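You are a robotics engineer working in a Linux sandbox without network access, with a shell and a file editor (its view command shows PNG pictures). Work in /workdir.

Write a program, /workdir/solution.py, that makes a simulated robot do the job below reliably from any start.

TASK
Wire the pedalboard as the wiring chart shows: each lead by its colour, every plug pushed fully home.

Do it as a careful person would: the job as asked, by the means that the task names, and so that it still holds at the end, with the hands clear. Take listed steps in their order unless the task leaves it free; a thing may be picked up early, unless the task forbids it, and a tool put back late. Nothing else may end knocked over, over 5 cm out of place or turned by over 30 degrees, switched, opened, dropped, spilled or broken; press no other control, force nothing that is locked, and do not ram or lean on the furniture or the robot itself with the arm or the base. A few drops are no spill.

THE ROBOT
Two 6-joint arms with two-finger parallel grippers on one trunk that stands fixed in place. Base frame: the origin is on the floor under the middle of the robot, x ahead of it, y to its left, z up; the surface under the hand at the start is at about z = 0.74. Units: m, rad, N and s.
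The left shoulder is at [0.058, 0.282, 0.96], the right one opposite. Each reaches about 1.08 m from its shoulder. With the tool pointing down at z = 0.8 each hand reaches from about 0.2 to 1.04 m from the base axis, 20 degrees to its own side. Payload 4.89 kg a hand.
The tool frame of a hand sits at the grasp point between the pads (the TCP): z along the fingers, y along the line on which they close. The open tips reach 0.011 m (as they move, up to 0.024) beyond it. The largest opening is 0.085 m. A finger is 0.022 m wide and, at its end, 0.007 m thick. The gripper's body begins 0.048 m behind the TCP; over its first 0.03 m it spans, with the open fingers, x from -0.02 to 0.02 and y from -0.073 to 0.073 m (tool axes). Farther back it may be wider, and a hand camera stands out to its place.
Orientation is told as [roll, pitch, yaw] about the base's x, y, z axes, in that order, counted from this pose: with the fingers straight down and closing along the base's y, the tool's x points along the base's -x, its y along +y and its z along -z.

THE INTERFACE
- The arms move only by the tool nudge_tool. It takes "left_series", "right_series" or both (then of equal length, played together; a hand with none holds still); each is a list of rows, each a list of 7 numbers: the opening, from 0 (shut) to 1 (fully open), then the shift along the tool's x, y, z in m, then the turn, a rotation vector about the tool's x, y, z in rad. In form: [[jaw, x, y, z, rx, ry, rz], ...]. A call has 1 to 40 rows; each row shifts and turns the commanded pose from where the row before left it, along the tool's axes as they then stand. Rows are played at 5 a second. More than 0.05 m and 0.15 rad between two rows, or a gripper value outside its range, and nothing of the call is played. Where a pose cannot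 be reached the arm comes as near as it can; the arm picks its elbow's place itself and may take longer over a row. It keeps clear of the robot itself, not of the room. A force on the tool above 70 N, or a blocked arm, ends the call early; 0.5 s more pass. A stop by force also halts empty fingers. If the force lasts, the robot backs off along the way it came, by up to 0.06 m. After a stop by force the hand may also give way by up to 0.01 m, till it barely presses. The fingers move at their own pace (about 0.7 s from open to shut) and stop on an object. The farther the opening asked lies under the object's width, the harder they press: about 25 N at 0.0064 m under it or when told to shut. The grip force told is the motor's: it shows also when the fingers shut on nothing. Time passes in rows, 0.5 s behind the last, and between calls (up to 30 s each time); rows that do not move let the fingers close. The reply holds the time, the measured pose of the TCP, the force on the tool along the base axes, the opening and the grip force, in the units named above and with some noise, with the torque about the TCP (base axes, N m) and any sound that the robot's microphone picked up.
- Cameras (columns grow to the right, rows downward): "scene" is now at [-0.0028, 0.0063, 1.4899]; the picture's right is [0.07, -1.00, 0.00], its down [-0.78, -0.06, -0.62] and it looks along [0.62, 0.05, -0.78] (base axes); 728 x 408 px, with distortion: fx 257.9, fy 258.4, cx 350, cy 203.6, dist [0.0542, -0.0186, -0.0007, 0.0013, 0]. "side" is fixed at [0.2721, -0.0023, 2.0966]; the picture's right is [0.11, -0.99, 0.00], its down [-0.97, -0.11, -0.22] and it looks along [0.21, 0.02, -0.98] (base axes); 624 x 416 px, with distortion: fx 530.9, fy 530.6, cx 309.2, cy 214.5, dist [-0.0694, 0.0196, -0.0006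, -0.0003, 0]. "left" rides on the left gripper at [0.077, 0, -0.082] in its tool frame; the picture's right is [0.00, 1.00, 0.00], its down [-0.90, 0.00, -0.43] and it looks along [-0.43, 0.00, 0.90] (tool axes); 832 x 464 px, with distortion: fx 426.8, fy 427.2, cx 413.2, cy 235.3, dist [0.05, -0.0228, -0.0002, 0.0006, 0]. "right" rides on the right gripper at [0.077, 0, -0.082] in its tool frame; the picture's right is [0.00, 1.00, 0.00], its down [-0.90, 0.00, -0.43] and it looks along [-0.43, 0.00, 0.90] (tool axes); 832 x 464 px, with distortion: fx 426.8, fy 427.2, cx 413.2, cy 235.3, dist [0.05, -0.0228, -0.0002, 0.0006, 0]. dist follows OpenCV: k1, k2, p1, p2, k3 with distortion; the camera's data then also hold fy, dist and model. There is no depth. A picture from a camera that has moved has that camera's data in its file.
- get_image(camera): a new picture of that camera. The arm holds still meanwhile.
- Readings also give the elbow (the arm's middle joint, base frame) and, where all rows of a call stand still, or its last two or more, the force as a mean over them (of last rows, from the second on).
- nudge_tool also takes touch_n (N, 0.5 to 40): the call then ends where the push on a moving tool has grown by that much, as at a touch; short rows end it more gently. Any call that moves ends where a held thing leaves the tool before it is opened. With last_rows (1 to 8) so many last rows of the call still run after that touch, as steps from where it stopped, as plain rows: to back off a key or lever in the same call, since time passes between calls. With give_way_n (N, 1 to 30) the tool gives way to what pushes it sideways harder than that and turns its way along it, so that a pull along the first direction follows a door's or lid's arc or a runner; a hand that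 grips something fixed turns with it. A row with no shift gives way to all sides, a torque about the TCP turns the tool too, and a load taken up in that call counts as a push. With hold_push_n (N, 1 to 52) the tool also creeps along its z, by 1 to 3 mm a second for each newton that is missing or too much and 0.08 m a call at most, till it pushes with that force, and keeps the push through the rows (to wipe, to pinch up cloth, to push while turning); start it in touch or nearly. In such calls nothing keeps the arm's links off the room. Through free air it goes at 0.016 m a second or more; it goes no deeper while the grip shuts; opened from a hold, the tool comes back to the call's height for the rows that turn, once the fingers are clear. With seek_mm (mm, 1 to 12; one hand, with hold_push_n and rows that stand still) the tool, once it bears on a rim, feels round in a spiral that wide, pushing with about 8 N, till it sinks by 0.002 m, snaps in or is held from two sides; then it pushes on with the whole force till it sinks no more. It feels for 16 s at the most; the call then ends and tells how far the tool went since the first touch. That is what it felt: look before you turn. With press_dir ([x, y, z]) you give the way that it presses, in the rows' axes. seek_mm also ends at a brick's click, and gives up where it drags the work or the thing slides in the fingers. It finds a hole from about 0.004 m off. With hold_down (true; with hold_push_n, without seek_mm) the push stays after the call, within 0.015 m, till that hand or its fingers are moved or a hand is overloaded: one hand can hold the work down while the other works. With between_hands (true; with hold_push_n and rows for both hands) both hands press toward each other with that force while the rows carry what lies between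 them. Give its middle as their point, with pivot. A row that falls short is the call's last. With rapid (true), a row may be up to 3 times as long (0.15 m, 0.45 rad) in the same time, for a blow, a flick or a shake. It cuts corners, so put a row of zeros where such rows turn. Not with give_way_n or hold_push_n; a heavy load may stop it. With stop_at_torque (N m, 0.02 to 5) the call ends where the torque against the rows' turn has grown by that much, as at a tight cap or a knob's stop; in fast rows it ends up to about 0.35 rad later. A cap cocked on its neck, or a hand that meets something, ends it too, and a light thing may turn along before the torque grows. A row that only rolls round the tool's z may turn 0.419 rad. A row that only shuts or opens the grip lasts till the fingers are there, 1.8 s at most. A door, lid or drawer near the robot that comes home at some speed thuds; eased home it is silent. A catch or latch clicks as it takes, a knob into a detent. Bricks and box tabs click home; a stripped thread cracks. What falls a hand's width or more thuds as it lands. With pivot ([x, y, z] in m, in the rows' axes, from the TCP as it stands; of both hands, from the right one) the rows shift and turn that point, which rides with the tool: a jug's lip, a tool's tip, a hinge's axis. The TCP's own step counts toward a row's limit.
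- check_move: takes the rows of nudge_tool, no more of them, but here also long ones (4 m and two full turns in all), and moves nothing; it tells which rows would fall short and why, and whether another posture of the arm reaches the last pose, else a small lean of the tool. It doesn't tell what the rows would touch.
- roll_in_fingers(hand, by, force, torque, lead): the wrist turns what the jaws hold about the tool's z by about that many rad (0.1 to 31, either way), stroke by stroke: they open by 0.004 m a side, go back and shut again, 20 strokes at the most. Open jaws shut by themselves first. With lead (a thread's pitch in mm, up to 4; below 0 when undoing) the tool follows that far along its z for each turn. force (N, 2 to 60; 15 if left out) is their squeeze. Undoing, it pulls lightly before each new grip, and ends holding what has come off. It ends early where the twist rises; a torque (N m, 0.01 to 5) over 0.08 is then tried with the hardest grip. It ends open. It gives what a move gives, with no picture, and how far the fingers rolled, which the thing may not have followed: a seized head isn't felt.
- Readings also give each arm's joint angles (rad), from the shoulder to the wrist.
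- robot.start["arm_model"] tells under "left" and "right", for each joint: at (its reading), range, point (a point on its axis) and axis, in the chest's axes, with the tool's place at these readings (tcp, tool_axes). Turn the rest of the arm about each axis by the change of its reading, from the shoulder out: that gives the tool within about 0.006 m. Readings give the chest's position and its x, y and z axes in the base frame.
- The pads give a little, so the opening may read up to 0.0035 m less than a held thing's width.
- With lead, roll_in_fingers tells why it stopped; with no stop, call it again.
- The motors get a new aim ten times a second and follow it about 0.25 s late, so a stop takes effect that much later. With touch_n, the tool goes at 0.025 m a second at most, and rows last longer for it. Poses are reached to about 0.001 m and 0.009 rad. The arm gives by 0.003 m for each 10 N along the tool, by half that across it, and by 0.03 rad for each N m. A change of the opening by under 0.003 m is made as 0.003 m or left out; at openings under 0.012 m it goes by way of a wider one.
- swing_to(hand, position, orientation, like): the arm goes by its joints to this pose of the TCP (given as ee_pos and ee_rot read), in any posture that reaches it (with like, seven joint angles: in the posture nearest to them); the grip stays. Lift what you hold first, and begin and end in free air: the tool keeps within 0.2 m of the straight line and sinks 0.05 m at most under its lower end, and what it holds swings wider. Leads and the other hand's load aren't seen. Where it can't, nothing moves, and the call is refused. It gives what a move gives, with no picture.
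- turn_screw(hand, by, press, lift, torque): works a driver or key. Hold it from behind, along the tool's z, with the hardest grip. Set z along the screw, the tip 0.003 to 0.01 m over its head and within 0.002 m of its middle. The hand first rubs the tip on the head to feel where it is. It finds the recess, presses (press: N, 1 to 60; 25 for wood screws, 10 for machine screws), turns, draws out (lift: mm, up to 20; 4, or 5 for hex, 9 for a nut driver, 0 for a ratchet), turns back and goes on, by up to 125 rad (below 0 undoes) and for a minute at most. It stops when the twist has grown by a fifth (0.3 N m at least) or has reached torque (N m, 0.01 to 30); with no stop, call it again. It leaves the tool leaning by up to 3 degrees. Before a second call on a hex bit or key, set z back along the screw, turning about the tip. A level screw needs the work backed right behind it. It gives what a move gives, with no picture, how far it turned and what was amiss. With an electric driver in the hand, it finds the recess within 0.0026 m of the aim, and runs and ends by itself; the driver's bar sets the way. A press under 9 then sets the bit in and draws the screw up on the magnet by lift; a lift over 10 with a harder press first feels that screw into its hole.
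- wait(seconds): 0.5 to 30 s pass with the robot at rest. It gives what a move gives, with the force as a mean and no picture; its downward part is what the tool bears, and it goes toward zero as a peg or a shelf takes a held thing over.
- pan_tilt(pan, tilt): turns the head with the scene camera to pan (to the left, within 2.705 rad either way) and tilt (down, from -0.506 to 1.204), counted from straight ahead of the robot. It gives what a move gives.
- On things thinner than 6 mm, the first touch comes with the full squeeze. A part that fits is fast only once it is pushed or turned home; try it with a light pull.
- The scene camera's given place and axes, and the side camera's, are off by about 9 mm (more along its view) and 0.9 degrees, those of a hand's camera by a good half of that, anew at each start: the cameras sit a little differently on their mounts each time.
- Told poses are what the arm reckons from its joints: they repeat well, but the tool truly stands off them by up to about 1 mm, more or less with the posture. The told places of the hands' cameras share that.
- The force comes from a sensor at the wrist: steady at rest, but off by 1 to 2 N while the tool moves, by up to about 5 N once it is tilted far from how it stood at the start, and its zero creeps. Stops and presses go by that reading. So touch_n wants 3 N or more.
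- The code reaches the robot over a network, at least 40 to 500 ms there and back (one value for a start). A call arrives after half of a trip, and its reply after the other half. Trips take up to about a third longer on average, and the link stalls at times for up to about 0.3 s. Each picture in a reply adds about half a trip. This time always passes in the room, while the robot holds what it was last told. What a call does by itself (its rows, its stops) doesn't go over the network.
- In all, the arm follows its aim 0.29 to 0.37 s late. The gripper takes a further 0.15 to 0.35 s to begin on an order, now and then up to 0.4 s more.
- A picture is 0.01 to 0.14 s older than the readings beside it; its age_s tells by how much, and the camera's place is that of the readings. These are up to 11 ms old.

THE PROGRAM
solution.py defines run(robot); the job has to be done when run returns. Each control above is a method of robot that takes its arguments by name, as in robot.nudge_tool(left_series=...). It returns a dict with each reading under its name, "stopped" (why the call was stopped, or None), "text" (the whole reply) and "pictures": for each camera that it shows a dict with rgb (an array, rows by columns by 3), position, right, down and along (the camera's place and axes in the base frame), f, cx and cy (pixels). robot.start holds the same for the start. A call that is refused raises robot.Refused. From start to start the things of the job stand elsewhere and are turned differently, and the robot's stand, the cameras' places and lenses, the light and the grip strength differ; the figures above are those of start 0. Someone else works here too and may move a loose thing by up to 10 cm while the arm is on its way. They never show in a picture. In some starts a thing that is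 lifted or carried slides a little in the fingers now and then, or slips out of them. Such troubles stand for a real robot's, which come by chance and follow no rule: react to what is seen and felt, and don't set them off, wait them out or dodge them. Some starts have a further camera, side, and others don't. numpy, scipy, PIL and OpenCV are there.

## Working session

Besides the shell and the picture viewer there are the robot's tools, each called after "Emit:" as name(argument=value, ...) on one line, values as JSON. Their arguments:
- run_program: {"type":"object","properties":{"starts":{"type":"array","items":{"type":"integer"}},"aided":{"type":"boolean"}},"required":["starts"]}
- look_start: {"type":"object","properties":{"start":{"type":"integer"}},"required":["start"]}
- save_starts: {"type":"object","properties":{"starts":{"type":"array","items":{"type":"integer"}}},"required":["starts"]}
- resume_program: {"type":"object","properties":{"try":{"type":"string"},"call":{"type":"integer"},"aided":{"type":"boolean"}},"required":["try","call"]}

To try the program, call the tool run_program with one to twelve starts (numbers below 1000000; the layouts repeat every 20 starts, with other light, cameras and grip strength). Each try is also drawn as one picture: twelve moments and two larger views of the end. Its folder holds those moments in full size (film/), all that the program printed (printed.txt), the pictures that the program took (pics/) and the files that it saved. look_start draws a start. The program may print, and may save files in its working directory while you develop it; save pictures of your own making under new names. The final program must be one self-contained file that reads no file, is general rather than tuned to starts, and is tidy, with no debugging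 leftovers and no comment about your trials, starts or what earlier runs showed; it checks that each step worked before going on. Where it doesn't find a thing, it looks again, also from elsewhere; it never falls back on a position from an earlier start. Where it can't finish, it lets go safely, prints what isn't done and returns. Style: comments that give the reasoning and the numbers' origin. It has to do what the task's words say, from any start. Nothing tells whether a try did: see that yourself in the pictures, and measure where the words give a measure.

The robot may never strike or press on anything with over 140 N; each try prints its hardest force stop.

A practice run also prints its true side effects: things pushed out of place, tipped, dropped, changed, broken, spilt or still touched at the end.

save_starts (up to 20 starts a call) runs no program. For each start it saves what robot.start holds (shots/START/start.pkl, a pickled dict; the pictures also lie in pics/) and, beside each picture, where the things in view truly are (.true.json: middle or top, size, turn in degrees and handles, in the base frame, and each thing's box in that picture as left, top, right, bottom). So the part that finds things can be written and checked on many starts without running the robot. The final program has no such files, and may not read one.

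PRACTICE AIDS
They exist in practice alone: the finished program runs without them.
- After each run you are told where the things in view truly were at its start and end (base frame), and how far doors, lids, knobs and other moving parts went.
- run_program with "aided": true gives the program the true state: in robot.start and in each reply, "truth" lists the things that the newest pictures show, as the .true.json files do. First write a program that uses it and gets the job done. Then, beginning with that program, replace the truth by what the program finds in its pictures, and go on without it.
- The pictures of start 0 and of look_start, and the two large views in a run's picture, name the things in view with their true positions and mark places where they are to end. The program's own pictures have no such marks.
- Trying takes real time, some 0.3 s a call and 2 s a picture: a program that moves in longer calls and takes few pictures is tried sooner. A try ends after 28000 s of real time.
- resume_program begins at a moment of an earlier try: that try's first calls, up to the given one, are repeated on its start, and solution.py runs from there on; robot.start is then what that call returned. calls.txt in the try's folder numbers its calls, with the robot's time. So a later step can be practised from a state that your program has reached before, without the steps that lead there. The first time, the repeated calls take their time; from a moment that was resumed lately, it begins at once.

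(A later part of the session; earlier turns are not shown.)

```bash
cd /workdir; cat src/p5_job.py
```

```text
# ---------------------------------------------------------------- one plug

def inspect(hand, plug):
    """Measure a plug from two places above it."""
    tool = grip_pose(plug)
    above = tool.shifted(-0.095 * tool.axes[:, 2])
    aside = above.shifted(0.07 * hand.side * tool.axes[:, 1] + 0.02 * UP)
    hand.gap = 0.0
    views = []
    for pose in (aside, above):
        hand.go(pose)
        views.append(hand.look())
    found, match = fit_plug(plug, views, (0.003, 0.003, 0.003, 0.06, 0.06))
    trace(" inspect", hand, found, match)
    if match < 0.5:
        raise Setback("the plug is no longer where it was seen")
    return found


def reach_down(hand, tool, thickness, points, toward=AHEAD):
    """Bring the open fingers round a thing, with no cord between them.

    They come down shut beside any hanging cord, slide over the thing, part, and only then go down on it.
    """
    down = tool.axes[:, 2]
    over = tool.shifted(-(thickness + 0.003) * down)
    entry = way_down(over, points, toward)
    trace("  entry", (entry.place - over.place) * 1000, clearance(entry, 0.0, points) * 1000)
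    hand.go(entry.shifted(-0.07 * down))
    hand.go(entry, over, touch_n=5)
    hand.grip(thickness + PLAY)
    if not hand.move(tool.shifted(0.001 * down), step=0.002, touch_n=4):
        if hand.pose.place[2] > tool.place[2] + 0.003:  # Up to there it is the bench, or a cord flat on it.
            raise Setback("something is under the fingers")
        hand.shift(0.0007 * UP)


def pick(hand, plug, tool, points, toward):
    """Grip the plug's body. Returns the plug's pose in the tool's frame."""
    reach_down(hand, tool, 2 * plug.kind.radius, points, toward)
    width = hand.grip(0.0)
    trace(" pick", hand, (hand.pose.place - tool.place) * 1000, width, hand.read("finger_force"))
    if abs(width - 2 * plug.kind.radius + 0.0001) > 0.0006:  # A body reads true to 0.4 mm; a cord adds more.
        raise Setback("the fingers did not close on the body alone")
    # Closing has centred the plug between the pads and turned it parallel to them.
    nose, axis = hand.pose.inner(plug.nose) * [1, 0, 1], unit(plug.axis @ hand.pose.axes * [1, 0, 1])
    return Pose(nose, np.stack([axis, LEFT, np.cross(axis, LEFT)], axis=1))


def pull_clear(hand, plug, plugs, cords):
    """Draw a plug that cannot be gripped to a roomier place by its cord."""
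    rigid, soft = obstacles(plug, plugs, cords)
    track = cord_track(plug, cords[plug.colour])
    holds = [tool_pose([x, y, TIP + max(z - 0.008, 0.0)], np.arctan(way[1] / way[0]))
             for (x, y, z), way in zip(track[1:-1], track[:-2] - track[2:])]
    costs = [crowding(rooms(hold, 2 * CORD_RADIUS + PLAY, rigid, soft)) + 0.2 * i for i, hold in enumerate(holds)]
    if not holds:
        raise Setback("the cord is not to be seen")
    hold = holds[np.argmin(costs)]
    pulls = [-length * turn_z(plug.yaw + turn) @ AHEAD
             for length in (0.05, 0.07, 0.09) for turn in np.arange(-1.5, 1.6, 0.3)]
    pull = (clear_spot(plug, plugs, cords, plug.yaw, pulls).nose - plug.nose) * [1, 1, 0]
    trace(" pull", hand, np.round(costs, 1), pull * 1000)
    hand.gap = 0.0
    hand.go(hold.shifted(0.11 * UP))
    reach_down(hand, hold, 2 * CORD_RADIUS, np.vstack([rigid, soft]))
    width = hand.grip(0.0)
    trace("  pinched", width)
    if not CORD_RADIUS / 2 < width < 2 * BOOT_RADIUS:
        raise Setback("the fingers did not close on the cord")
    lifted = hand.pose.shifted(0.016 * UP)
    hand.move(lifted, lifted.shifted(pull), hold.shifted(pull + 0.004 * UP), touch_n=SNAG)
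    let_go(hand, 2 * CORD_RADIUS)


def holding(held, nose):
    """The tool's pose that has the held plug point into the board, with its nose at a place."""
    return Pose(nose, np.eye(3)).then(held.inverse())


def carry(hand, held, kind, nose):
    """Take the held plug to a place: out from under the seated plugs, up, across and down."""
    goal = holding(held, nose)
    foremost = hand.pose.then(held).outer(np.outer([kind.pin, -kind.body], AHEAD))[:, 0].max()
    lifted = hand.rise(0.015 + TIP)  # The fingertips pass over a lying plug, the held one under a seated one.
    back = lifted.shifted(min(0.0, -(JACK.body + BOOT + 0.005) - foremost) * AHEAD)
    over = goal.shifted((CARRY_Z - nose[2]) * UP)
    hand.go(lifted, back, back.shifted((over.place[2] - back.place[2]) * UP), over, goal, step=0.02, touch_n=SNAG)


def lay_down(hand, held, kind, spot):
    """Put the held plug on the bench: at the spot, or where the hand is if the way there is barred."""
    try:
        carry(hand, held, kind, spot.nose + 0.03 * UP)
    except Setback:
        pass
    hand.shift((kind.radius - hand.pose.outer(held.place)[2]) * UP, step=0.004, touch_n=4)


def sight(hand, held, colour, socket):
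    """One picture shows the held plug and its socket. Returns the plug's pose in the tool, and the socket's place."""
    if hand.read("grip_width") < LEADS[colour].kind.radius:
        raise Setback("the plug has slipped out")
    view = hand.look()
    expected = Plug.at(colour, hand.pose.then(held))
    plug, match = fit_plug(expected, [view], (0.002, 0.001, 0.002, 0.02, 0.06))
    mouth = socket_place(socket)
    ray = unit(find_sockets(view, [socket], 0.003).get(socket, mouth) - view.camera.place)
    mouth = view.camera.place + ray * ((mouth - view.camera.place) @ ray)
    trace(" sight", hand, match, (plug.middle - expected.middle) * 1000, np.degrees([plug.yaw - expected.yaw, plug.tilt - expected.tilt]), (mouth - socket_place(socket)) * 1000)
    # A small slide is made up for; beyond 0.2 rad the fingers would meet the pedal before the plug is home.
    if match < 0.3 or np.linalg.norm(plug.middle - expected.middle) > 0.004 or plug.axis @ expected.axis < np.cos(0.2):
        raise Setback("the plug has moved in the fingers")
    return hand.pose.inverse().then(plug.pose), mouth


def enter(hand, held, colour, socket):
    """Put the pin into the socket. Returns the plug's pose in the tool, and the force reading without load.

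    The mouth forgives about 1.2 mm. A pin that meets the rim is drawn back and tried next to it, first
    higher and lower, which the camera judges least well; rubbing it round would turn it in the fingers.
    """
    pin = LEADS[colour].kind.pin
    for aside, higher in ((0, 0), (0, 1), (0, -1), (1, 0), (-1, 0), (0, 2), (0, -2)):
        held, mouth = sight(hand, held, colour, socket)
        ready = holding(held, mouth + [-pin - 0.003, 0.0014 * aside, 0.0003 + 0.0014 * higher])
        hand.move(ready, step=0.005)
        hand.settle(ready, held.outer(pin * AHEAD))
        idle = hand.push
        trace("  ready", (hand.pose.outer(held.outer(pin * AHEAD)) - mouth) * 1000)
        hand.shift((pin + 0.003) * AHEAD, step=0.0015, touch_n=9)
        trace("  entered", (hand.pose.outer(held.place + pin * held.axes[:, 0]) - mouth) * 1000, hand.read("wrist_force"), idle)
        if hand.pose.outer(held.place)[0] + pin > 0.003:  # A barrel meets 9 N only about 5 mm in.
            return held, idle
        hand.move(holding(held, mouth - (pin + STANDOFF) * AHEAD), step=0.005)
    raise Setback("the pin did not find its socket")


def shove(hand, travel, force, idle):
    """Push on until the arm, having gone that far, would press with that force; then take the load off."""
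    hand.shift((travel + (force - (hand.push - idle)) / STIFFNESS) * AHEAD, step=0.002)
    trace("  shoved", hand.pose.place * 1000, hand.read("wrist_force"), hand.snapped)
    hand.shift(-max(0.0, hand.push - idle - 2) / STIFFNESS * AHEAD, step=0.002)


def let_go(hand, thickness):
    hand.grip(thickness + 0.008)
    hand.shift(-0.035 * hand.pose.axes[:, 2], step=0.012)
    hand.move(hand.rise())


def plug_in(hand, held, colour, socket):
    """Take the held plug to its socket and push it in. Returns whether it snapped home.

    The contacts resist with up to 15 N before they snap, and the pads hold about 22 N: hence 19 N.
    """
    kind = LEADS[colour].kind
    carry(hand, held, kind, socket_place(socket) - (kind.pin + STANDOFF) * AHEAD)
    hand.snapped = False
    held, idle = enter(hand, held, colour, socket)
    shove(hand, SEAT - hand.pose.outer(held.place)[0], 19, idle)
    let_go(hand, 2 * kind.radius)
    return hand.snapped


def press_home(hand, plug, points):
    """Push a plug that is in its socket from behind: closed on the boot, the fingers bear on the body's end."""
    tool = tool_pose(plug.behind(plug.kind.body + 0.014), 0.0, LEAN)
    reach_down(hand, tool.shifted(-(TIP - 0.008) * tool.axes[:, 2]), 2 * BOOT_RADIUS + 0.003, points)
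    width = hand.grip(0.0)
    trace(" press", hand, width)
    if not CORD_RADIUS < width < 2 * BOOT_RADIUS + 0.002:
        raise Setback("the fingers did not close on the boot")
    shove(hand, SEAT - plug.nose[0] + 0.002, 26, hand.push)
    let_go(hand, 2 * BOOT_RADIUS)


def serve(hand, socket, seen, plugs, cords, stuck):
    """Do the next thing that a socket's plug needs. Returns whether the plug is then home."""
    rigid, soft = obstacles(seen, plugs, cords)
    points = np.vstack([rigid, soft])

    def best_grip(plug):
        tools = grip_poses(plug)
        room = np.array([rooms(tool, 2 * plug.kind.radius + PLAY, rigid, soft) for tool in tools])
        best = np.argmin(crowding(room) + 0.5 * np.arange(len(tools)))
        trace("  rooms", best, *(room * 1000).clip(max=99).round().astype(int))
        return tools[best], room[best, 0]

    if not in_socket(seen, socket) and (stuck or best_grip(seen)[1] < -0.001):
        pull_clear(hand, seen, plugs, cords)
        return False
    plug = inspect(hand, seen)
    if in_socket(plug, socket):
        press_home(hand, plug, points)
        return True
    if any(in_socket(plug, other) for other in SOCKET_Y):
        raise Setback("that plug is in another socket")
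    held = pick(hand, plug, best_grip(plug)[0], points, unit(socket_place(socket) - plug.nose))
    try:
        trace("  withdraw", withdrawal(plug, soft) * 1000)
        hand.shift(0.004 * UP - withdrawal(plug, soft) * plug.axis, touch_n=SNAG)
        return plug_in(hand, held, plug.colour, socket)
    except Setback:
        if hand.grip(0.0) > plug.kind.radius / 2:
            shifts = grid(np.zeros(3), AHEAD, np.arange(-0.09, 0.1, 0.015), LEFT, np.arange(-0.09, 0.1, 0.015))
            lay_down(hand, held, plug.kind, clear_spot(seen, plugs, cords, 0.0, shifts.reshape(-1, 3)))
        raise


# ---------------------------------------------------------------- the whole job

def get_ready(robot):
    """Find the board and calibrate both hands on it."""
    board, _ = find_board(View(robot.start["pictures"]["scene"]))
    hands = [Hand(robot, name, board) for name in ("left", "right")]
    for hand in hands:
        hand.park()
    board, score = find_board(View(robot.get_image(camera="scene")["pictures"]["scene"]))
    for hand in hands:
        hand.board = board
        ok = hand.calibrate()
        trace("calibrated", hand, score, ok, hand.board.place * 1000, hand.board.axes[1, 0] * 1000, hand.mount * 1000)
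        board = hand.board
        hand.park()
    return hands


def survey(hands):
    """All plugs and cords, from three places a hand; while a plug is missing, from further places.

    The first six views show the whole bench twice and the sockets four times below the shut fingers.
    """
    views = []
    for places in (((0.10, 0.13, 0.31, -0.05), (0.20, 0.27, 0.36, -0.05), (0.28, 0.13, 0.32, 0.15)),
                   ((0.14, 0.40, 0.32, 0.1), (0.30, 0.30, 0.30, -0.1))):
        for back, aside, height, lean in places:
            for hand in hands:
                hand.gap = 0.0
                hand.move(hand.rise(), tool_pose([-back, MIDDLE + aside * hand.side, height], 0.0, lean))
                views.append(hand.look())
        plugs, cords = find_leads(views)
        trace("  matches", *(f"{c[0]}{sorted(m)[::-1][:4]}" for c, m in DEBUG[-4:]))
        if len(plugs) == len(SOCKET_Y):
            break
    return assign(plugs), cords


def standing_out(hands, plugs):
    """The sockets whose plugs, measured from close by, stand out from the face."""
    out = set()
    for hand, other, sockets in ((*hands, list(SOCKET_Y)[:4]), (*hands[::-1], list(SOCKET_Y)[4:])):
        other.park()
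        middle = np.mean([SOCKET_Y[socket] for socket in sockets])
        views = []
        for aside in (0.04, -0.04):
            hand.move(tool_pose([-0.02, middle + aside * hand.side, 0.17], 0.0, LEAN))
            views.append(hand.look())
        for socket in sockets:
            plug, match = fit_plug(plugs[socket], views, (0.002, 0.002, 0.002, 0.03, 0.03))
            trace(" check", socket, plug, match)
            if match < 0.5 or plug.nose[0] < SEAT - 0.0012:
                out.add(socket)
    return out


def work(hands):
    """Wire the board round by round. Returns the sockets that are left undone."""
    done, tries, failures = set(), dict.fromkeys(SOCKET_Y, 0), dict.fromkeys(SOCKET_Y, 0)
    hand, other = hands
    for _ in range(ROUNDS):
        plugs, cords = survey((hand, other))
        done = {s for s in done if s in plugs and in_socket(plugs[s], s) and plugs[s].nose[0] > SEAT - 0.004}
        if len(done) == len(SOCKET_Y):
            done -= standing_out(hands, plugs)
        # With its mate unseen, it is a guess which socket a plug should take; such a plug waits.
        costs = {s: cost + 3 * tries[s] + 50 * (not set(LEADS[plugs[s].colour].sockets) <= set(plugs))
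                 for s, cost in rank(plugs, cords, done).items() if tries[s] < 8}
        trace("round", len(plugs), len(done), [(round(float(costs[s]), 1), s) for s in sorted(costs, key=costs.get)[:3]])
        if not costs:
            break
        socket = min(costs, key=costs.get)
        plug = plugs[socket]
        hand, other = sorted(hands, key=lambda h: max(h.stretch(grip_pose(p)) for p in (plug, seated(plug.colour, socket))))
        trace(socket, hand, plug)
        other.park()
        tries[socket] += 1
        try:
            if serve(hand, socket, plug, list(plugs.values()), cords, failures[socket] >= 2):
                done.add(socket)
            failures[socket] = 0
        except Setback as setback:
            print(f"{socket}: {setback}")
            failures[socket] = (failures[socket] + 1) % 3
            let_go(hand, 2 * plug.kind.radius)
    return [socket for socket in SOCKET_Y if socket not in done]

ROUNDS = 18

def run(robot):
    hands = get_ready(robot)
    undone = work(hands)
    for hand in hands:
        hand.park()
    print("Not done: " + ", ".join(undone) if undone else "All eight plugs are home.")
```

```bash
cd /workdir; cat src/p4_hand.py; cat src/p2_see.py
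```

```text
# ---------------------------------------------------------------- the hands

class Setback(Exception):
    """A step did not work out; the next round looks afresh."""


class Hand:
    """One arm, moved in the board's frame as its own camera and joints reckon it."""

    def __init__(self, robot, name, board):
        self.robot, self.name, self.board = robot, name, board
        self.side = 1 if name == "left" else -1
        self.reply = robot.start
        self.mount = np.zeros(6)
        self.gap = FULL_GAP
        self.snapped = False

    def read(self, what):
        return np.array(self.reply[f"{self.name}_{what}"])

    @property
    def pose(self):
        axes = Rotation.from_euler("xyz", self.read("ee_rot")).as_matrix() @ tool_pose(UP).axes
        return self.board.inverse().then(Pose(self.read("ee_pos"), axes))

    @property
    def push(self):
        """The force with which the tool presses toward the pedals."""
        return -float(self.read("wrist_force") @ self.board.axes[:, 0])

    def play(self, rows, **options):
        """Play rows of shift and turn. Returns whether they ran to their end."""
        rows = [[self.gap / FULL_GAP, *map(float, row)] for row in rows]
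        for first in range(0, len(rows), 40):
            self.reply = self.robot.nudge_tool(**{f"{self.name}_series": rows[first:first + 40]}, **options)
            self.snapped |= "snap" in self.reply["text"]
            if self.reply["stopped"]:
                return False
        return True

    def move(self, *poses, step=0.04, **options):
        """Go through the poses in straight lines, by `step` a row."""
        rows, start = [], self.pose
        for pose in poses:
            shift, turn = start.inverse().then(pose)
            turn = Rotation.from_matrix(turn).as_rotvec()
            count = int(np.ceil(max(np.linalg.norm(shift) / step, np.linalg.norm(turn) / 0.12, 1)))
            rows += [np.r_[Rotation.from_rotvec(-turn * i / count).apply(shift), turn] / count for i in range(count)]
            start = pose
        return self.play(rows, **options)

    def shift(self, by, **options):
        return self.move(self.pose.shifted(by), **options)

    def go(self, *poses, **options):
        """Like move, but it has to arrive: an arm at the end of its reach falls short without a stop."""
        free = self.move(*poses, **options)
        if np.linalg.norm(self.pose.place - poses[-1].place) > 0.005:
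            trace("  short", (self.pose.place - poses[-1].place) * 1000, self.pose.place * 1000, self.reply["stopped"])
            raise Setback(f"the {self.name} hand " + ("cannot reach there" if free else "was held back"))

    def settle(self, pose, lever=np.zeros(3)):
        """Work off the joints' dead band of about 1 mm, for the point `lever` of the tool's frame."""
        for _ in range(4):
            error = pose.outer(lever) - self.pose.outer(lever)
            if np.linalg.norm(error) < 0.0004:
                break
            self.shift(error)

    def grip(self, gap):
        self.gap = gap
        self.play([np.zeros(6)])
        return float(self.read("grip_width"))

    def look(self):
        view = View(self.robot.get_image(camera=self.name)["pictures"][self.name], self.board, self.mount)
        inside = float(self.read("grip_width")) / 2
        for outline in FINGER_OUTLINES:
            for side in (-1, 1):
                view.hide(self.pose.outer([(x, side * (inside + y), z) for x in (-0.013, 0.013) for y, z in outline]))
        return view

    def rise(self, height=0.13):
        """Straight up till the fingertips clear the pedals."""
        return self.pose.shifted(max(0.0, height - self.pose.place[2]) * UP)

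    def park(self):
        """Up and off to the hand's own side, clear of the board and of the other arm."""
        aside = self.board.inverse().then(tool_pose([0.45, 0.5 * self.side, 1.03], 0.0, LEAN))
        if np.linalg.norm(self.pose.place - aside.place) > 0.01:
            self.move(self.rise(0.18), aside)

    def stretch(self, tool):
        """The distance from the shoulder's upright axis to the wrist, 0.24 m behind the TCP (arm model)."""
        wrist = self.board.outer(tool.outer([0.0, 0.0, -0.24]))
        return np.hypot(wrist[0] - 0.06, wrist[1] - 0.42 * self.side)

    def calibrate(self):
        """Fit the board's pose and the camera's mount to the empty sockets, seen from five sides."""
        sightings, error = [], np.inf
        self.gap = FULL_GAP
        for back, across, height, yaw, lean in ((0.13, 0.0, 0.13, 0.0, 0.55), (0.09, 0.09, 0.11, -0.5, 0.55),
                                                (0.09, -0.09, 0.11, 0.5, 0.55), (0.04, 0.0, 0.13, 0.0, 0.15),
                                                (0.05, 0.08 * self.side, 0.09, 0.0, 0.45)):
            self.move(tool_pose([-back, MIDDLE + 0.05 * self.side + across, height], yaw, lean))
            picture = self.look().picture
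            found = socket_pixels(picture, self.board, self.mount, rough=not sightings)
            if len(found) >= (2 if sightings else 4):
                sightings.append((picture, found))
                self.board, self.mount, error = adjust(sightings, self.board)
        return len(sightings) >= 3 and error < 0.5


# ---------------------------------------------------------------- pictures

class View:
    """A picture with its camera's pose in the frame `board`, corrected by the camera's `mount` error."""

    def __init__(self, picture, board=Pose(np.zeros(3), np.eye(3)), mount=np.zeros(6)):
        self.picture = picture
        self.rgb = np.asarray(picture["rgb"])
        told = Pose(np.asarray(picture["position"]), np.stack([picture[k] for k in ("right", "down", "along")], axis=1))
        self.hidden = np.zeros(self.rgb.shape[:2], np.uint8)
        self.camera = board.inverse().then(told).then(Pose(mount[:3], Rotation.from_rotvec(mount[3:]).as_matrix()))

    def project(self, points):
        pic = self.picture
        q = self.camera.inner(points)
        depth = np.maximum(q[..., 2], 1e-3)
        x, y = q[..., 0] / depth, q[..., 1] / depth
        k1, k2, p1, p2, k3 = map(float, pic.get("dist", np.zeros(5)))
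        r2 = np.minimum(x * x + y * y, 2.0)  # The lens model folds back far outside the picture.
        gain = 1 + r2 * (k1 + r2 * (k2 + r2 * k3))
        u = x * gain + 2 * p1 * x * y + p2 * (r2 + 2 * x * x)
        v = y * gain + p1 * (r2 + 2 * y * y) + 2 * p2 * x * y
        return np.stack([pic["f"] * u + pic["cx"], pic.get("fy", pic["f"]) * v + pic["cy"]], axis=-1)

    def sample(self, image, points, outside=0.0):
        """The image's values at a two-dimensional array of points."""
        return cv2.remap(image, self.project(points).astype(np.float32), None, cv2.INTER_LINEAR,
                         borderMode=cv2.BORDER_CONSTANT, borderValue=(outside,) * 4)

    def sees(self, points, margin=0):
        uv = self.project(points)
        return np.all((uv >= margin) & (uv < np.array(self.rgb.shape[1::-1]) - margin), axis=-1)

    def hide(self, corners):
        """Mark what lies behind a convex part of the robot as unseen."""
        cv2.fillConvexPoly(self.hidden, cv2.convexHull(self.project(corners).astype(np.int32)), 1)

    @cached_property
    def balanced(self):
        """The picture divided by the colour of the grey bench, which takes out brightness and cast."""
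        rgb = cv2.GaussianBlur(self.rgb.astype(np.float32), (0, 0), 0.7)
        bench = grid(np.zeros(3), AHEAD, np.arange(-0.26, -0.01, 0.005), LEFT, MIDDLE + np.arange(-0.4, 0.4, 0.005))
        seen = self.sees(bench)
        return rgb / np.median(self.sample(rgb, bench)[seen] if seen.sum() > 50 else rgb.reshape(-1, 3), axis=0)

    @cached_property
    def tints(self):
        """How much of each lead's colour a pixel holds. It is linear, so a blurred edge stays in its place."""
        return {colour: self.balanced @ np.float32(lead.tint) for colour, lead in LEADS.items()}

    def lead_pixels(self):
        """Bit i of a pixel is set where it has the colour of lead i."""
        r, g, b = cv2.split(self.balanced)
        least, value = np.minimum(np.minimum(r, g), b), np.maximum(np.maximum(r, g), b) + 0.25
        # Divided by the brightness, the coloured leads give 0.5 to 0.7 even in shadow, wood and tiles
        # under 0.3. White is 1.8 times as bright as the bench next to it.
        around = cv2.medianBlur(np.clip(80 * least, 0, 255).astype(np.uint8), 51) / 80
        shows = {"red": r - np.maximum(g, b) > 0.36 * value, "yellow": np.minimum(r, g) - b > 0.33 * value,
                 "white": (least > 1.3 * np.maximum(around, 0.8)) & (least > 0.7 * (value - 0.25)),
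                 "blue": b - np.maximum(r, g) > 0.25 * value}
        return sum(cv2.dilate(shows[colour].astype(np.uint8), np.ones((3, 3), np.uint8)) << i
                   for i, colour in enumerate(LEADS))


def plug_edges(plug, view):
    """Where a view shows the plug's colour end: points and outward normals, in the plug's frame."""
    radius, body, _ = plug.kind
    eye = plug.pose.inner(view.camera.place)
    facing = np.arctan2(eye[2], eye[1])
    points, normals = [], []

    def spoke(angle):
        return np.stack([0 * angle, np.cos(facing + angle), np.sin(facing + angle)], axis=-1)

    def arc(x, size, angles, outward, rounding=0.0):
        rim = (x - outward * rounding) * AHEAD + (size - rounding) * spoke(angles)
        normal = unit(np.cross(spoke(angles + np.pi / 2), rim - eye))
        normals.append(normal * np.sign(normal[:, :1]) * outward)
        points.append(rim + rounding * normals[-1])

    for side in (-1, 1):
        normals.append(spoke(np.full(8, side * np.arccos(min(1.0, radius / np.hypot(*eye[1:]))))))
        points.append(np.outer(np.linspace(-body + 0.002, -0.002, 8), AHEAD) + radius * normals[-1])
    near, far = np.linspace(-1.2, 1.2, 10), np.pi + np.array([-1.4, -1.25, -1.1, 1.1, 1.25, 1.4])
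    arc(0.0, radius, near if eye[0] < 0 else far, 1, ROUNDING)
    arc(-KNURL, radius, near, 1)  # Without this edge a body in shadow would seem to end there.
    if eye[0] < -body:
        arc(-body, radius, far, -1, ROUNDING)
        arc(-body, BOOT_RADIUS, near, -1)
    else:
        arc(-body, radius, near, -1, ROUNDING)
    arc(-body - BOOT, CORD_RADIUS, near[2:-2], 1)
    return np.vstack(points), np.vstack(normals)


def edge_match(plug, views, offsets, width):
    """How well the plug's outline, moved by each row of offsets, lies on colour edges: 0 to about 1.

    An offset is a shift of the body's middle along the plug's axes, a yaw and a tilt.
    """
    axes = plug_axes(plug.yaw + offsets[:, 3], plug.tilt + offsets[:, 4])
    noses = plug.middle + offsets[:, :3] @ plug.pose.axes.T + axes[:, :, 0] * plug.kind.body / 2
    match = np.zeros(len(offsets))
    for view in views:
        points, normals = plug_edges(plug, view)
        pixel = np.linalg.norm(plug.middle - view.camera.place) / view.picture["f"]
        step = max(width, pixel) * normals
        image = view.tints[plug.colour]
        if width > 1.5 * pixel:
            image = cv2.GaussianBlur(image, (0, 0), 0.6 * width / pixel)
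        inside, outside = (view.sample(image, noses[:, None] + p @ axes.transpose(0, 2, 1))
                           for p in (points - step, points + step))
        match += np.tanh((inside - outside) / 0.5).mean(axis=1) / len(views)
    return match


def fit_plug(plug, views, spread):
    """The best matching pose near the given one, and its match (a cross-entropy search, coarse to fine)."""
    random = np.random.default_rng(0)
    covariance = np.diag(np.square(spread))
    for width in np.geomspace(max(spread[:3]) / 2, 0.0002, 14):
        offsets = random.multivariate_normal(np.zeros(5), covariance, 400)
        if len(views) == 1:  # One picture tells the distance too poorly, so that stays as given.
            ray = unit(plug.middle - views[0].camera.place) @ plug.pose.axes
            offsets[:, :3] -= np.outer(offsets[:, :3] @ ray, ray)
        best = offsets[np.argsort(edge_match(plug, views, offsets, width))[-40:]]
        covariance = 0.3 * covariance + 0.7 * best.T @ best / len(best)
        *shift, yaw, tilt = best.mean(axis=0)
        moved = Plug(plug.colour, plug.middle + plug.pose.axes @ shift, plug.yaw + yaw, plug.tilt + tilt)
        plug = Plug(plug.colour, moved.behind(-plug.kind.body / 2), moved.yaw, moved.tilt)
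    return plug, float(edge_match(plug, views, np.zeros((1, 5)), 0.001)[0])


def carve(views):
    """A grid of cells over the bench, and for each colour which of them its lead takes up.

    A cell belongs to a lead if two views show that colour there and no view shows bare background.
    Another lead's colour proves nothing, since that lead may lie in front.
    """
    xs, ys = np.arange(-0.36, 0.16, CELL), MIDDLE + np.arange(-0.56, 0.56, CELL)
    cells = np.stack([grid(z * UP, AHEAD, xs, LEFT, ys) for z in np.arange(0.002, 0.06, 2 * CELL)])
    x, y, _ = np.moveaxis(cells, -1, 0)
    left = np.flatnonzero((x < -0.005) | (y > PLANK_LEFT) | (y < PLANK_RIGHT))
    votes = np.zeros((len(LEADS), x.size), np.uint8)
    unseen = 1 << len(LEADS)
    for view in views:
        pixels = np.pad(np.where(view.hidden, unseen, view.lead_pixels()), 1, constant_values=unseen)
        uv = np.clip(np.rint(view.project(cells.reshape(-1, 3)[left]) + 1), 0, np.array(pixels.shape[::-1]) - 1)
        shown = pixels[uv[:, 1].astype(int), uv[:, 0].astype(int)]
        left, shown = left[shown > 0], shown[shown > 0]
        for i, count in enumerate(votes):
            count[left] += (shown >> i & 1).astype(np.uint8)
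    taken = np.zeros_like(votes)
    taken[:, left] = votes[:, left] >= np.maximum(2, votes[:, left].max(axis=0))
    return cells, dict(zip(LEADS, taken.reshape(-1, *x.shape)))


def find_leads(views):
    """The plugs that the views show, and for each colour the points that its lead takes up."""
    cells, taken = carve(views)
    disc = cv2.getStructuringElement(cv2.MORPH_ELLIPSE, (5, 5))  # 10 mm: fits in a body, not in a cord.
    plugs = []
    for colour, lead in LEADS.items():
        cores = np.stack([cv2.erode(layer, disc) for layer in taken[colour]])
        count, blobs = cv2.connectedComponents(cores.max(axis=0))
        # A plug in its socket is not left to the carving, which sees it against the pedal's colour.
        found = [fit_plug(plug, showing(plug.middle, views), (0.002, 0.001, 0.001, 0.02, 0.02))
                 for plug in (seated(colour, socket) for socket in lead.sockets)]
        for blob in range(1, count):
            core = cells[(blobs == blob) & (cores > 0)]
            known = any(match > 0.7 and np.linalg.norm(plug.middle - core.mean(axis=0)) < 0.008 for plug, match in found)
            if np.ptp(core, axis=0).max() < 0.08 and not known:
                found.append(plug_around(colour, core.mean(axis=0), views))
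        best = []
        for plug, match in sorted(found, key=lambda pair: -pair[1]):
            if match > 0.5 and all(np.linalg.norm(plug.middle - other.middle) > 0.011 for other in best):
                best.append(plug)
        DEBUG.append((colour, [round(m, 2) for _, m in found]))
        plugs += best[:2]
    return plugs, {colour: cells[mask > 0] for colour, mask in taken.items()}

DEBUG = []

def showing(point, views):
    return [view for view in views if view.sees(point, 12) and not view.sample(view.hidden, point[None, None]).any()]


def plug_around(colour, middle, views):
    """The plug whose body is roughly at `middle`, whichever way it points, and its match."""
    views = showing(middle, views)
    guesses = [Plug(colour, middle + turn_z(yaw) @ AHEAD * LEADS[colour].kind.body / 2, yaw)
               for yaw in np.radians(np.arange(0, 180, 15))]
    guess = max(guesses, key=lambda p: edge_match(p, views, np.zeros((1, 5)), 0.004)[0])
    turned = Plug(colour, guess.behind(guess.kind.body), guess.yaw + np.pi)
    return max((fit_plug(p, views, (0.004, 0.002, 0.003, 0.15, 0.05)) for p in (guess, turned)), key=lambda f: f[1])


def board_colours():
    """Points on the board and on the bench before it, and the logarithms of their colours."""
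    parts = []

    def patch(origin, axis, length, y_left, y_right, rgb):
        points = grid(origin, axis, np.arange(0.003, length, 0.008), LEFT, np.arange(y_right + 0.003, y_left, 0.008))
        parts.append(np.hstack(np.broadcast_arrays(points.reshape(-1, 3), np.log(np.add(rgb, 20.0)))))

    for y_left, y_right, height, rgb in PEDALS:
        patch(height * UP, AHEAD, 0.04, y_left, y_right, rgb)
        patch(PLANK_HEIGHT * UP, UP, height - PLANK_HEIGHT, y_left, y_right, 0.8 * np.array(rgb))
    for one, other in zip(PEDALS, PEDALS[1:]):
        patch(PLANK_HEIGHT * UP, UP, 0.005, one[1], other[0], PLANK_COLOUR)
    patch(np.zeros(3), UP, PLANK_HEIGHT, PLANK_LEFT, PLANK_RIGHT, PLANK_COLOUR)
    patch(np.zeros(3), -AHEAD, 0.02, PLANK_LEFT, PLANK_RIGHT, BENCH_COLOUR)
    return np.split(np.vstack(parts), 2, axis=1)


def find_board(view):
    """The board's pose in the base frame at which its colours correlate best with a view, and how well."""
    points, colours = board_colours()
    image = np.log(cv2.GaussianBlur(view.rgb.astype(np.float32), (0, 0), 1.5) + 20)
    best = np.array([0.8, 0.0, 0.0])  # The first pass covers all that the hands can reach on the bench.
    for steps, counts, thin in (((0.012, 0.02, 0.06), (25, 16, 7), 5), ((0.002, 0.003, 0.012), (7, 7, 5), 1)):
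        xs, ys, yaws = (at + step * np.arange(-n, n + 1) for at, step, n in zip(best, steps, counts))
        places = grid(BENCH_Z * UP, AHEAD, xs, LEFT, ys).reshape(-1, 3)
        wanted = colours[::thin] - colours[::thin].mean(axis=0)
        score = -1.0
        for yaw in yaws:
            seen = view.sample(image, places[:, None] + (points[::thin] - MIDDLE * LEFT) @ turn_z(yaw).T,
                               float(np.median(image)))
            seen -= seen.mean(axis=1, keepdims=True)
            match = (seen * wanted).sum(axis=(1, 2)) / np.sqrt((seen ** 2).sum(axis=(1, 2)) * (wanted ** 2).sum() + 1)
            if match.max() > score:
                score, best = match.max(), np.r_[places[match.argmax(), :2], yaw]
    axes = turn_z(best[2])
    return Pose(np.r_[best[:2], BENCH_Z] - MIDDLE * axes[:, 1], axes), score


def find_sockets(view, names, reach):
    """Where the view shows these empty sockets on the plane of the faces, within reach of their places."""
    cell, half = 0.0002, 28
    span = np.arange(-round(reach / cell) - half, round(reach / cell) + half + 1) * cell
    radius = np.hypot(*np.mgrid[-half:half + 1, -half:half + 1]) * cell
    disc = (radius <= half * cell).astype(np.float32)
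    grey = view.rgb.astype(np.float32).mean(axis=2)
    scores = {}
    for name in names:
        if not view.sees(socket_place(name), 15):
            continue
        hole = 0.0029 if name.endswith("V") else 0.0033
        # A dark hole, a thin bright ring, and a face of any shade: both contrasts are fitted freely.
        shapes = np.stack([disc, disc * np.clip((radius - hole) / 0.0008 + 0.5, 0, 1),
                           disc * np.exp(-0.5 * ((radius - hole - 0.0005) / 0.0005) ** 2)], axis=-1)
        basis, signs = np.linalg.qr(shapes.reshape(-1, 3))
        basis = (basis * np.sign(np.diag(signs))).reshape(shapes.shape).astype(np.float32)
        points = grid(socket_place(name), UP, span, LEFT, span)
        patch = view.sample(grey, points)
        level, step, ring = (cv2.matchTemplate(patch, basis[..., i].copy(), cv2.TM_CCORR) for i in range(3))
        variance = cv2.matchTemplate(patch ** 2, disc, cv2.TM_CCORR) - level ** 2
        explained = np.maximum(step, 0) ** 2 + np.maximum(ring, 0) ** 2
        scores[name] = (explained / (variance + 4.0 * disc.sum()), points[half:-half, half:-half])
    if not scores:
        return {}
    # All sockets are off by nearly the same amount, which tells them from the letters above them.
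    votes = sum(cv2.dilate(score, np.ones((21, 21), np.uint8)) + 0.1 * score for score, _ in scores.values())
    window = cv2.dilate((votes == votes.max()).astype(np.uint8), np.ones((31, 31), np.uint8))
    found = {}
    for name, (score, points) in scores.items():
        _, best, _, (column, row) = cv2.minMaxLoc(score * window)
        if best > 0.6:
            found[name] = points[row, column]
    return found


def socket_pixels(picture, board, mount, rough):
    """The pixels at which a picture shows the empty sockets. A rough board may be 4 cm off, in depth too."""
    def pixels(depth):
        view = View(picture, board.shifted(depth * board.axes[:, 0]), mount)
        return {name: view.project(at) for name, at in find_sockets(view, SOCKET_Y, 0.04 if rough else 0.008).items()}

    return max(map(pixels, sorted(np.linspace(-0.04, 0.04, 11), key=abs) if rough else [0.0]), key=len)


def adjust(sightings, board):
    """The board's pose and the camera's mount error that best explain (picture, {socket: pixel}) pairs."""
    def misfit(x):
        pixels = [View(picture, Pose(x[:3], turn_z(x[3])), x[4:]).project([socket_place(name) for name in found])
                  - list(found.values()) for picture, found in sightings]
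        # The priors are the task's figures for the arm's error and for a hand camera's.
        return np.r_[np.concatenate(pixels).ravel() / 0.3, (x[2] - BENCH_Z) / 0.0005, x[4:7] / 0.005, x[7:] / 0.01]

    start = np.r_[board.place, np.arctan2(board.axes[1, 0], board.axes[0, 0]), np.zeros(6)]
    fit = least_squares(misfit, start, loss="soft_l1", f_scale=2.0, x_scale=0.001)
    return Pose(fit.x[:3], turn_z(fit.x[3])), fit.x[4:], 0.3 * float(np.median(np.abs(fit.fun[:-7])))
```

```bash
cd /workdir; cat src/p3_plan.py; cat dev/tail.py dev/full.py; cat dev/lab.py; cat dev/stats.py
```

```text
# ---------------------------------------------------------------- planning

def grip_pose(plug, back=GRIP_BACK):
    """The tool's pose for holding a body `back` behind its nose, with the fingertips just off the bench."""
    tool = tool_pose(plug.behind(back), plug.yaw, LEAN + plug.tilt)
    return tool.shifted(-tool.axes[:, 2] * (TIP + 0.002 - plug.kind.radius))


def grip_poses(plug):
    """The usual grip, and two that leave the nose's surroundings alone."""
    return [grip_pose(plug, back) for back in np.linspace(GRIP_BACK, plug.kind.body, 3)]


def clearance(tool, gap, points):
    """The least distance from the points to the gripper and its camera, the space between the fingers included."""
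    x, y, z = tool.inner(points).reshape(-1, 3).T
    half_x = np.interp(z, [-0.05, -0.035, -0.015], [0.02, 0.013, 0.011])
    half_y = gap / 2 + np.interp(z, [-0.07, -0.024, -0.017, 0.016, 0.018], [0.054, 0.030, 0.0135, 0.0135, 0.007])
    gripper = np.max([np.abs(x) - half_x, np.abs(y) - half_y, z - TIP - 0.004], axis=0)
    camera = np.max([np.abs(x - 0.06) - 0.05, np.abs(y) - 0.035, z + 0.055], axis=0)
    return float(np.minimum(gripper, camera).min(initial=1.0))


def surface(plug):
    """Points on the two sides and on the top of a plug, and on the stiff first bit of its cord."""
    axis = plug.behind(np.linspace(-plug.kind.pin, plug.kind.body + BOOT + 0.01, 18))
    body = plug.behind(np.linspace(0, plug.kind.body, 8))
    return np.vstack([axis] + [body + plug.pose.axes @ way * plug.kind.radius for way in (LEFT, -LEFT, UP)])


@lru_cache(None)
def board_surface():
    """Points on the front of the plank and the pedals, and on the level of the knobs, which are 15 mm high."""
    ys = np.arange(PLANK_RIGHT, PLANK_LEFT, 0.008)
    face = grid(np.zeros(3), UP, np.arange(0.0, 0.08, 0.008), LEFT, ys)
    knobs = grid(0.093 * UP, AHEAD, np.arange(0.02, 0.13, 0.02), LEFT, ys)
    return np.vstack([face.reshape(-1, 3), knobs.reshape(-1, 3)])


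def rooms(tool, gap, rigid, soft):
    """The clearance of a grip from rigid things, from lying cords and from hanging ones."""
    lying = soft[:, 2] < 0.016  # The shut fingers sweep aside what is higher than a lying plug.
    return np.array([clearance(tool, gap, points) for points in (rigid, soft[lying], soft[~lying])])


def crowding(room):
    """A cost for each row of `rooms`: rigid things forbid a grip, lying cords spoil some, hanging ones few."""
    return np.exp(-np.maximum(room, -0.004) / 0.004) @ [10, 4, 1]


def cord_track(plug, cord):
    """Places a centimetre apart along the first 10 cm of a plug's cord, followed through its lead's points."""
    track, way = [plug.tail], plug.axis
    for _ in range(10):
        near = cord[np.linalg.norm(cord - (track[-1] - 0.01 * way), axis=1) < 0.008]
        if not len(near):
            break
        track.append(near.mean(axis=0))
        way = unit(way + unit(track[-2] - track[-1]))
    return np.array(track)


def beyond(plug, cord):
    """The points of a plug's own lead, less the plug and its track. Carved shapes come out 18 mm high and 10 wide."""
    own = np.vstack([plug.behind(np.linspace(0, plug.kind.body + BOOT, 12)), cord_track(plug, cord)])
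    return cord[cdist(cord * [1, 1, 0.6], own * [1, 1, 0.6]).min(axis=1) > 0.012]


def obstacles(plug, plugs, cords):
    """The rigid points and the cord points that a hand has to mind when it goes for a plug."""
    rigid = [surface(other) for other in plugs if other is not plug] + [board_surface()]
    soft = [beyond(plug, points) if colour == plug.colour else points for colour, points in cords.items()]
    return np.vstack(rigid), np.vstack(soft)


def withdrawal(plug, soft):
    """How far a plug must be drawn back along itself before it can rise without lifting a cord by its pin."""
    x, y, z = plug.pose.inner(soft).T
    over = (np.abs(y) < 0.006) & (z > 0.004) & (x > -0.005) & (x < plug.kind.pin + 0.004)
    return plug.kind.pin + 0.006 - x[over].min() if over.any() else 0.0


def way_down(over, points, toward):
    """Where the shut fingers best come down, to slide from there to the pose `over` and part the cords.

    Of equally free places the nearest is taken, and rather one on the side to which the plug will go.
    """
    def merit(offset):
        free = min(clearance(over.shifted(offset), 0.0, points), 0.005)
        return free - 0.04 * np.linalg.norm(offset) + 0.02 * offset @ toward

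    points = points[np.linalg.norm(points - over.place, axis=1) < 0.12]
    span = np.arange(-0.036, 0.037, 0.004)
    return over.shifted(max(grid(np.zeros(3), AHEAD, span, LEFT, span).reshape(-1, 3), key=merit))


def likely_cord(one, other):
    """How a cord will run between two plugs: a Bezier curve of its length that sags by 3 cm."""
    t = np.linspace(0, 1, 70)[:, None]
    for handle in np.arange(0.02, 0.3, 0.01):
        cord = ((1 - t) ** 3 * one.tail + 3 * t * (1 - t) ** 2 * (one.tail - handle * one.axis)
                + 3 * t ** 2 * (1 - t) * (other.tail - handle * other.axis) + t ** 3 * other.tail)
        if np.linalg.norm(np.diff(cord, axis=0), axis=1).sum() >= CORD_LENGTH:
            break
    cord[:, 2] = np.maximum(cord[:, 2] - 0.03 * np.sin(np.pi * t[:, 0]) ** 2, CORD_RADIUS)
    return cord


def in_socket(plug, socket):
    """Whether the plug's pin is in that socket, however far."""
    off = plug.nose - socket_place(socket)
    return np.hypot(*off[1:]) < 0.01 and off[0] > -plug.kind.pin - 0.002 and plug.axis[0] > 0.8


def assign(plugs):
    """Give each plug its socket: the one it is in, else left to left, which keeps a cord from crossing itself."""
    goals = {}
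    for colour, lead in LEADS.items():
        free = sorted((p for p in plugs if p.colour == colour), key=lambda p: -p.middle[1])
        for socket in lead.sockets:
            goals.update({socket: plug for plug in free if in_socket(plug, socket)})
        free = [plug for plug in free if plug not in goals.values()]
        empty = [socket for socket in lead.sockets if socket not in goals]
        if len(free) == 1:
            empty.sort(key=lambda socket: abs(SOCKET_Y[socket] - free[0].nose[1]))
        goals.update(zip(empty, free))
    return goals


def crossing(socket, mate_socket, mate):
    """How far a plug's way to its socket takes it past its mate, less 3 cm. That would twist the lead."""
    side = np.sign(SOCKET_Y[socket] - SOCKET_Y[mate_socket])
    return max(0.0, side * (mate.middle[1] - SOCKET_Y[socket]) + 0.03)


@lru_cache(None)
def loop_outline(colour):
    left, right = (seated(colour, socket) for socket in LEADS[colour].sockets)
    return np.float32(np.vstack([left.nose, likely_cord(left, right), right.nose])[:, :2])


def hooking(plug, socket, colour):
    """How far a plug that lies within a wired lead's loop would drag that loop on the way to its socket."""
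    inside = cv2.pointPolygonTest(loop_outline(colour), tuple(plug.middle[:2]), True)
    left, right = (SOCKET_Y[end] for end in LEADS[colour].sockets)
    return np.clip(1 + inside / 0.025, 0, 1) * max(0.0, SOCKET_Y[socket] - left, right - SOCKET_Y[socket])


def rank(plugs, cords, done):
    """For each open socket, the least cost of the remaining work if it is filled next.

    A seated plug and its hanging cord keep the fingers from what lies below them, so all orders are
    weighed by the room that they leave for each grip, and by how they drag and tangle the leads.
    """
    @lru_cache(None)
    def lead_after(colour, filled):
        sockets = [s for s in LEADS[colour].sockets if s in plugs]
        ends = {s: seated(colour, s) if s in filled - done else plugs[s] for s in sockets}
        if filled <= done or len(ends) < 2:
            return ends, cords[colour], 0.0
        drag = 0.0
        for loose in set(sockets) - filled:
            pull = (ends[min(filled)].tail - ends[loose].tail) * [1, 1, 0]
            drag = max(0.0, np.linalg.norm(pull) - 0.24)  # The stiff cord spans this much without pulling.
            ends[loose] = Plug(colour, ends[loose].nose + drag * unit(pull), ends[loose].yaw)
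        return ends, likely_cord(*ends.values()), drag

    @lru_cache(None)
    def room(socket, own_filled, colour, filled):
        plug = lead_after(plugs[socket].colour, own_filled)[0][socket]
        ends, cord, _ = lead_after(colour, filled)
        rigid = np.vstack([surface(other) for other in ends.values() if other is not plug] + [board_surface()])
        soft = beyond(plug, cord) if colour == plug.colour else cord
        return [rooms(tool, 2 * plug.kind.radius + PLAY, rigid, soft) for tool in grip_poses(plug)]

    def step(socket, filled):
        parts = {colour: filled & set(lead.sockets) for colour, lead in LEADS.items()}
        own = plugs[socket].colour
        ends = lead_after(own, parts[own])[0]
        least = np.min([room(socket, parts[own], colour, part) for colour, part in parts.items()], axis=0)
        drag = lead_after(own, parts[own] | {socket})[2]
        tangle = sum(hooking(ends[socket], socket, colour) for colour, part in parts.items() if len(part) == 2)
        tangle += sum(crossing(socket, other, mate) for other, mate in ends.items() if other != socket)
        half_wired = sum(len(part) == 1 for colour, part in parts.items() if colour != own)
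        cost = crowding(least).min() + 10 * drag + 80 * tangle + 0.2 * half_wired
        return cost * 0.93 ** len(filled - done)  # What is seen now counts for more than what is foreseen.

    @lru_cache(None)
    def rest(filled):
        return min((step(s, filled) + rest(filled | {s}) for s in plugs if s not in filled), default=0.0)

    done = frozenset(done)
    return {socket: step(socket, done) + rest(done | {socket}) for socket in plugs if socket not in done}


def clear_spot(plug, plugs, cords, yaw, shifts):
    """The best of the places to which these shifts take a plug: roomy, near, and within its cord's reach."""
    rigid, soft = obstacles(plug, plugs, cords)
    mates = [other.tail for other in plugs if other.colour == plug.colour and other is not plug]

    def cost(spot):
        pull = sum(max(0.0, np.linalg.norm(spot.tail - tail) - 0.22) for tail in mates)
        astray = max(0.0, abs(spot.middle[0] + 0.125) - 0.065)  # Too near the pedals or the bench's edge.
        room = rooms(grip_pose(spot), 2 * plug.kind.radius + PLAY, rigid, soft)
        return crowding(room - 0.005) + 10 * np.linalg.norm(spot.nose - plug.nose) + 200 * (pull + astray)

    return min((Plug(plug.colour, [*(plug.nose + shift)[:2], plug.kind.radius], yaw) for shift in shifts), key=cost)

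# ======== dev only
import pickle
np.set_printoptions(precision=1,suppress=True,linewidth=250)
LOG=[]; STATE={}
def _fmt(a):
    if isinstance(a,Hand): return '%s@%.0f'%(a.name[0],a.reply['time'])
    if isinstance(a,Plug): return '%s%s y%.1f t%.1f'%(a.colour[0],a.nose*1000,np.degrees(a.yaw),np.degrees(a.tilt))
    if isinstance(a,(float,np.floating)): return '%.4g'%a
    return str(a)
def trace(*a):
    print(' '.join(map(_fmt,a)))
_look=Hand.look
def _logged(self):
    import sys
    class Spy:
        def get_image(s,**k):
            s.q=robot.get_image(**k); return s.q
    robot=self.robot; self.robot=spy=Spy()
    try: v=_look(self)
    finally: self.robot=robot
    p=dict(v.picture); p['rgb']=cv2.imencode('.png',v.rgb)[1]
    STATE[self.name]=(tuple(self.board),self.mount); STATE['truth']=spy.q.get('truth')
    LOG.append(dict(tag=sys._getframe(1).f_code.co_name,hand=self.name,picture=p,truth=spy.q.get('truth'),mount=self.mount,board=tuple(self.board),tool=tuple(self.pose),width=float(self.read('grip_width')),time=self.reply['time']))
    return v
Hand.look=_logged
def save():
    pickle.dump(LOG,open('log.pkl','wb')); pickle.dump(STATE,open('state.pkl','wb'))
def restore(robot,run):
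    S=pickle.load(open(f'/workdir/runs/{run}/state.pkl','rb')); hands=[]
    for n in ('left','right'):
        h=Hand(robot,n,Pose(*S[n][0])); h.mount=S[n][1]; h.gap=float(h.read('grip_width')); hands.append(h)
    return hands
def heard(h): return [l[:40] for l in h.reply['text'].split('\n') if 'heard' in l]
import io,contextlib
_run=run
def run(robot):
    buf=io.StringIO()
    try:
        with contextlib.redirect_stdout(buf): _run(robot)
    finally:
        save(); open('trace.txt','w').write(buf.getvalue())
        print(' | '.join(l for l in buf.getvalue().split('\n') if (': ' in l and not l.startswith(' ')) or l.startswith(('All',' press',' pull')))[:600])
import sys,glob; sys.path.insert(0,'/workdir/dev')
from show import load,montage,lab
for f in sorted(glob.glob('/workdir/src/p[1-4]*.py')): exec(compile(open(f).read(),f,'exec'))
np.set_printoptions(precision=1,suppress=True,linewidth=200)
def trace(*a): pass
def view_of(e):
    v=View(e['picture'],Pose(*e['board']),e['mount'])
    class H(Hand):
        pose=Pose(*e['tool'])
        def __init__(s): s.name=e['hand']; s.board=Pose(*e['board']); s.mount=e['mount']; s.robot=s
        def get_image(s,camera): return {'pictures':{camera:e['picture']}}
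        def read(s,w): return e['width']
    return H().look()
def true_board(L):
    b=np.mean([e['board'][0] for e in L[12:]],axis=0)
    return Pose(np.array([round(b[0]-0.002,2)+0.002+0.0003,round(b[1],2),0.74]),np.eye(3))
def true_plugs(truth,B):
    out=[]
    for t in truth or []:
        if not t['name'].endswith(' plug'): continue
        c=t['name'].split()[0]; k=LEADS[c].kind
        p=Plug(c,B.inner(t['centre']),np.radians(t['yaw']+90),np.radians(t['tilt']-90))
        out.append(Plug(c,p.behind(-(k.body+0.010-k.pin)/2),p.yaw,p.tilt))
    return out
def overlay(view,plugs,box=70,scale=4,at=None):
    c=view.project(plugs[0].middle if at is None else at); x0,y0=int(c[0]-box*0.6),int(c[1]-box)
    im=np.pad(view.rgb,((200,200),(200,200),(0,0)))[y0+200:y0+200+2*box,x0+200:x0+200+int(1.2*box)]
    im=cv2.resize(im,None,fx=scale,fy=scale,interpolation=cv2.INTER_CUBIC)
    for p,col in zip(plugs,((0,255,0),(255,0,255))):
        for u in view.project(p.pose.outer(plug_edges(p,view)[0])):
            cv2.circle(im,(int((u[0]-x0+0.5)*scale),int((u[1]-y0+0.5)*scale)),1,col,-1)
    return im[::-1,::-1]
def diff(p,q):
    return np.r_[q.pose.inner(p.middle)*1000+[q.kind.body*500,0,0],np.degrees([(p.yaw-q.yaw+np.pi)%(2*np.pi)-np.pi,p.tilt-q.tilt])]
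def topmap(plugs,cords):
    im=np.full((520,1120,3),90,np.uint8)
    px=lambda p:(int((MIDDLE+0.56-p[1])*1000),int((0.16-p[0])*1000))
    for c,col in dict(red=(255,40,40),yellow=(255,220,0),white=(255,255,255),blue=(60,120,255)).items():
        for p in cords[c][np.argsort(cords[c][:,2])]:
            cv2.circle(im,px(p),1,tuple(int(k*(0.55+min(p[2],0.045)*10)) for k in col),-1)
    for p in plugs: cv2.arrowedLine(im,px(p.tail),px(p.behind(-p.kind.pin)),(0,255,0),1)
    cv2.rectangle(im,px((0,PLANK_LEFT)),px((0.13,PLANK_RIGHT)),(0,0,0),1)
    return im
def surveys(L):
    out=[];prev=False
    for e in L:
        if e['tag']=='survey':
            if not prev or (len(out[-1])>=6 and abs(e['tool'][0][0]+0.10)<0.025 and len(out[-1])%2==0): out.append([])
            out[-1].append(e)
        prev=e['tag']=='survey'
    return out
def shade(v): return np.where(v.hidden[...,None]>0,v.rgb//2+np.uint8([0,40,0]),v.rgb)[::-1,::-1]

def top(v,z=0.02):
    return v.sample(v.rgb,grid(z*UP,AHEAD,np.arange(0.03,-0.25,-0.001),LEFT,np.arange(0.07,-0.48,-0.001)))
def tops(L,idx=None,cols=3):
    S=surveys(L); ims=[]
    for i in (idx or range(len(S))):
        a,b=sorted(S[i][:2],key=lambda e:e['hand']); l,r=top(view_of(a)),top(view_of(b))
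        ims.append(lab(np.hstack([l[:,:275],r[:,275:]]),str(i)))
    montage(ims,cols)
import re,sys,glob,numpy as np
np.set_printoptions(precision=1,suppress=True,linewidth=200)
num=lambda l:[float(x) for x in re.findall(r'-?\d+\.?\d*(?:e-?\d+)?',l)]
ent=[];sh=[];si=[];pk=[];ck=[];ins=[]
for f in sorted(sum((glob.glob(f'/workdir/runs/{int(r):03d}_*/trace.txt') for r in sys.argv[1:]),[])):
    name=f.split('/')[-2]; T=open(f).read().split('\n'); notes=[]; cur=''; ready=None
    if any(l.startswith('calib') and 'False' in l for l in T): continue
    for l in T:
        if re.match(r'[A-Z 0-9]+ [lr]@',l): cur=l.split('@')[0]; t=l.split('@')[1].split()[0]; col=l.split('@')[1].split()[1][0]
        elif l.startswith('  ready'): ready=num(l)
        elif l.startswith('  entered'):
            n=num(l); ent.append([col in 'rb']+n[:3]+ready)
            if n[0]<3.2: notes.append(f'{cur}@{t} rim {n[0]} ready{ready[1:]}')
        elif l.startswith('  shoved'):
            n=num(l); sh.append(n[3:6])
            if 'False' in l: notes.append(f'{cur}@{t} NOSNAP {n[3:6]}')
        elif l.startswith(' sight'):
            n=num(l.split('@')[1])[1:]; si.append(n)
            if abs(n[1])>0.9 or abs(n[5])>2.2 or abs(n[4])>2: notes.append(f'{cur}@{t} moved {n[:6]}')
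        elif l.startswith(' pick'): n=num(l.split('@')[1])[1:]; pk.append(n[:3]+[n[3]*1000-(14 if col in 'rb' else 12),n[4]])
        elif l.startswith(' check'): n=num(l.split('[')[1]); ck.append([n[0],n[2],n[3],n[4],n[5]*10])
        elif l.startswith(' inspect'): ins.append(num(l)[-1])
        elif l.startswith('round') and not l.startswith('round 8'): notes.append(l[:10])
        elif ': ' in l or l.startswith((' pull',' press')): notes.append(l[:60])
    print(name,' | '.join(notes))
def st(n,a):
    a=np.array(a,float); print(n,len(a),'mean',a.mean(0),'sd',a.std(0),'min',a.min(0),'max',a.max(0))
E=np.array(ent,float); print('DC depths',np.sort(E[E[:,0]==0,1])[:14],'jack',np.sort(E[E[:,0]==1,1])[:14])
st('in',E[E[:,1]>3.2,2:]); st('shove',sh); st('sight',np.array(si)*([10]+[1]*8)); st('pick',pk); st('check',ck); print('inspect',sorted(ins)[:5])
```

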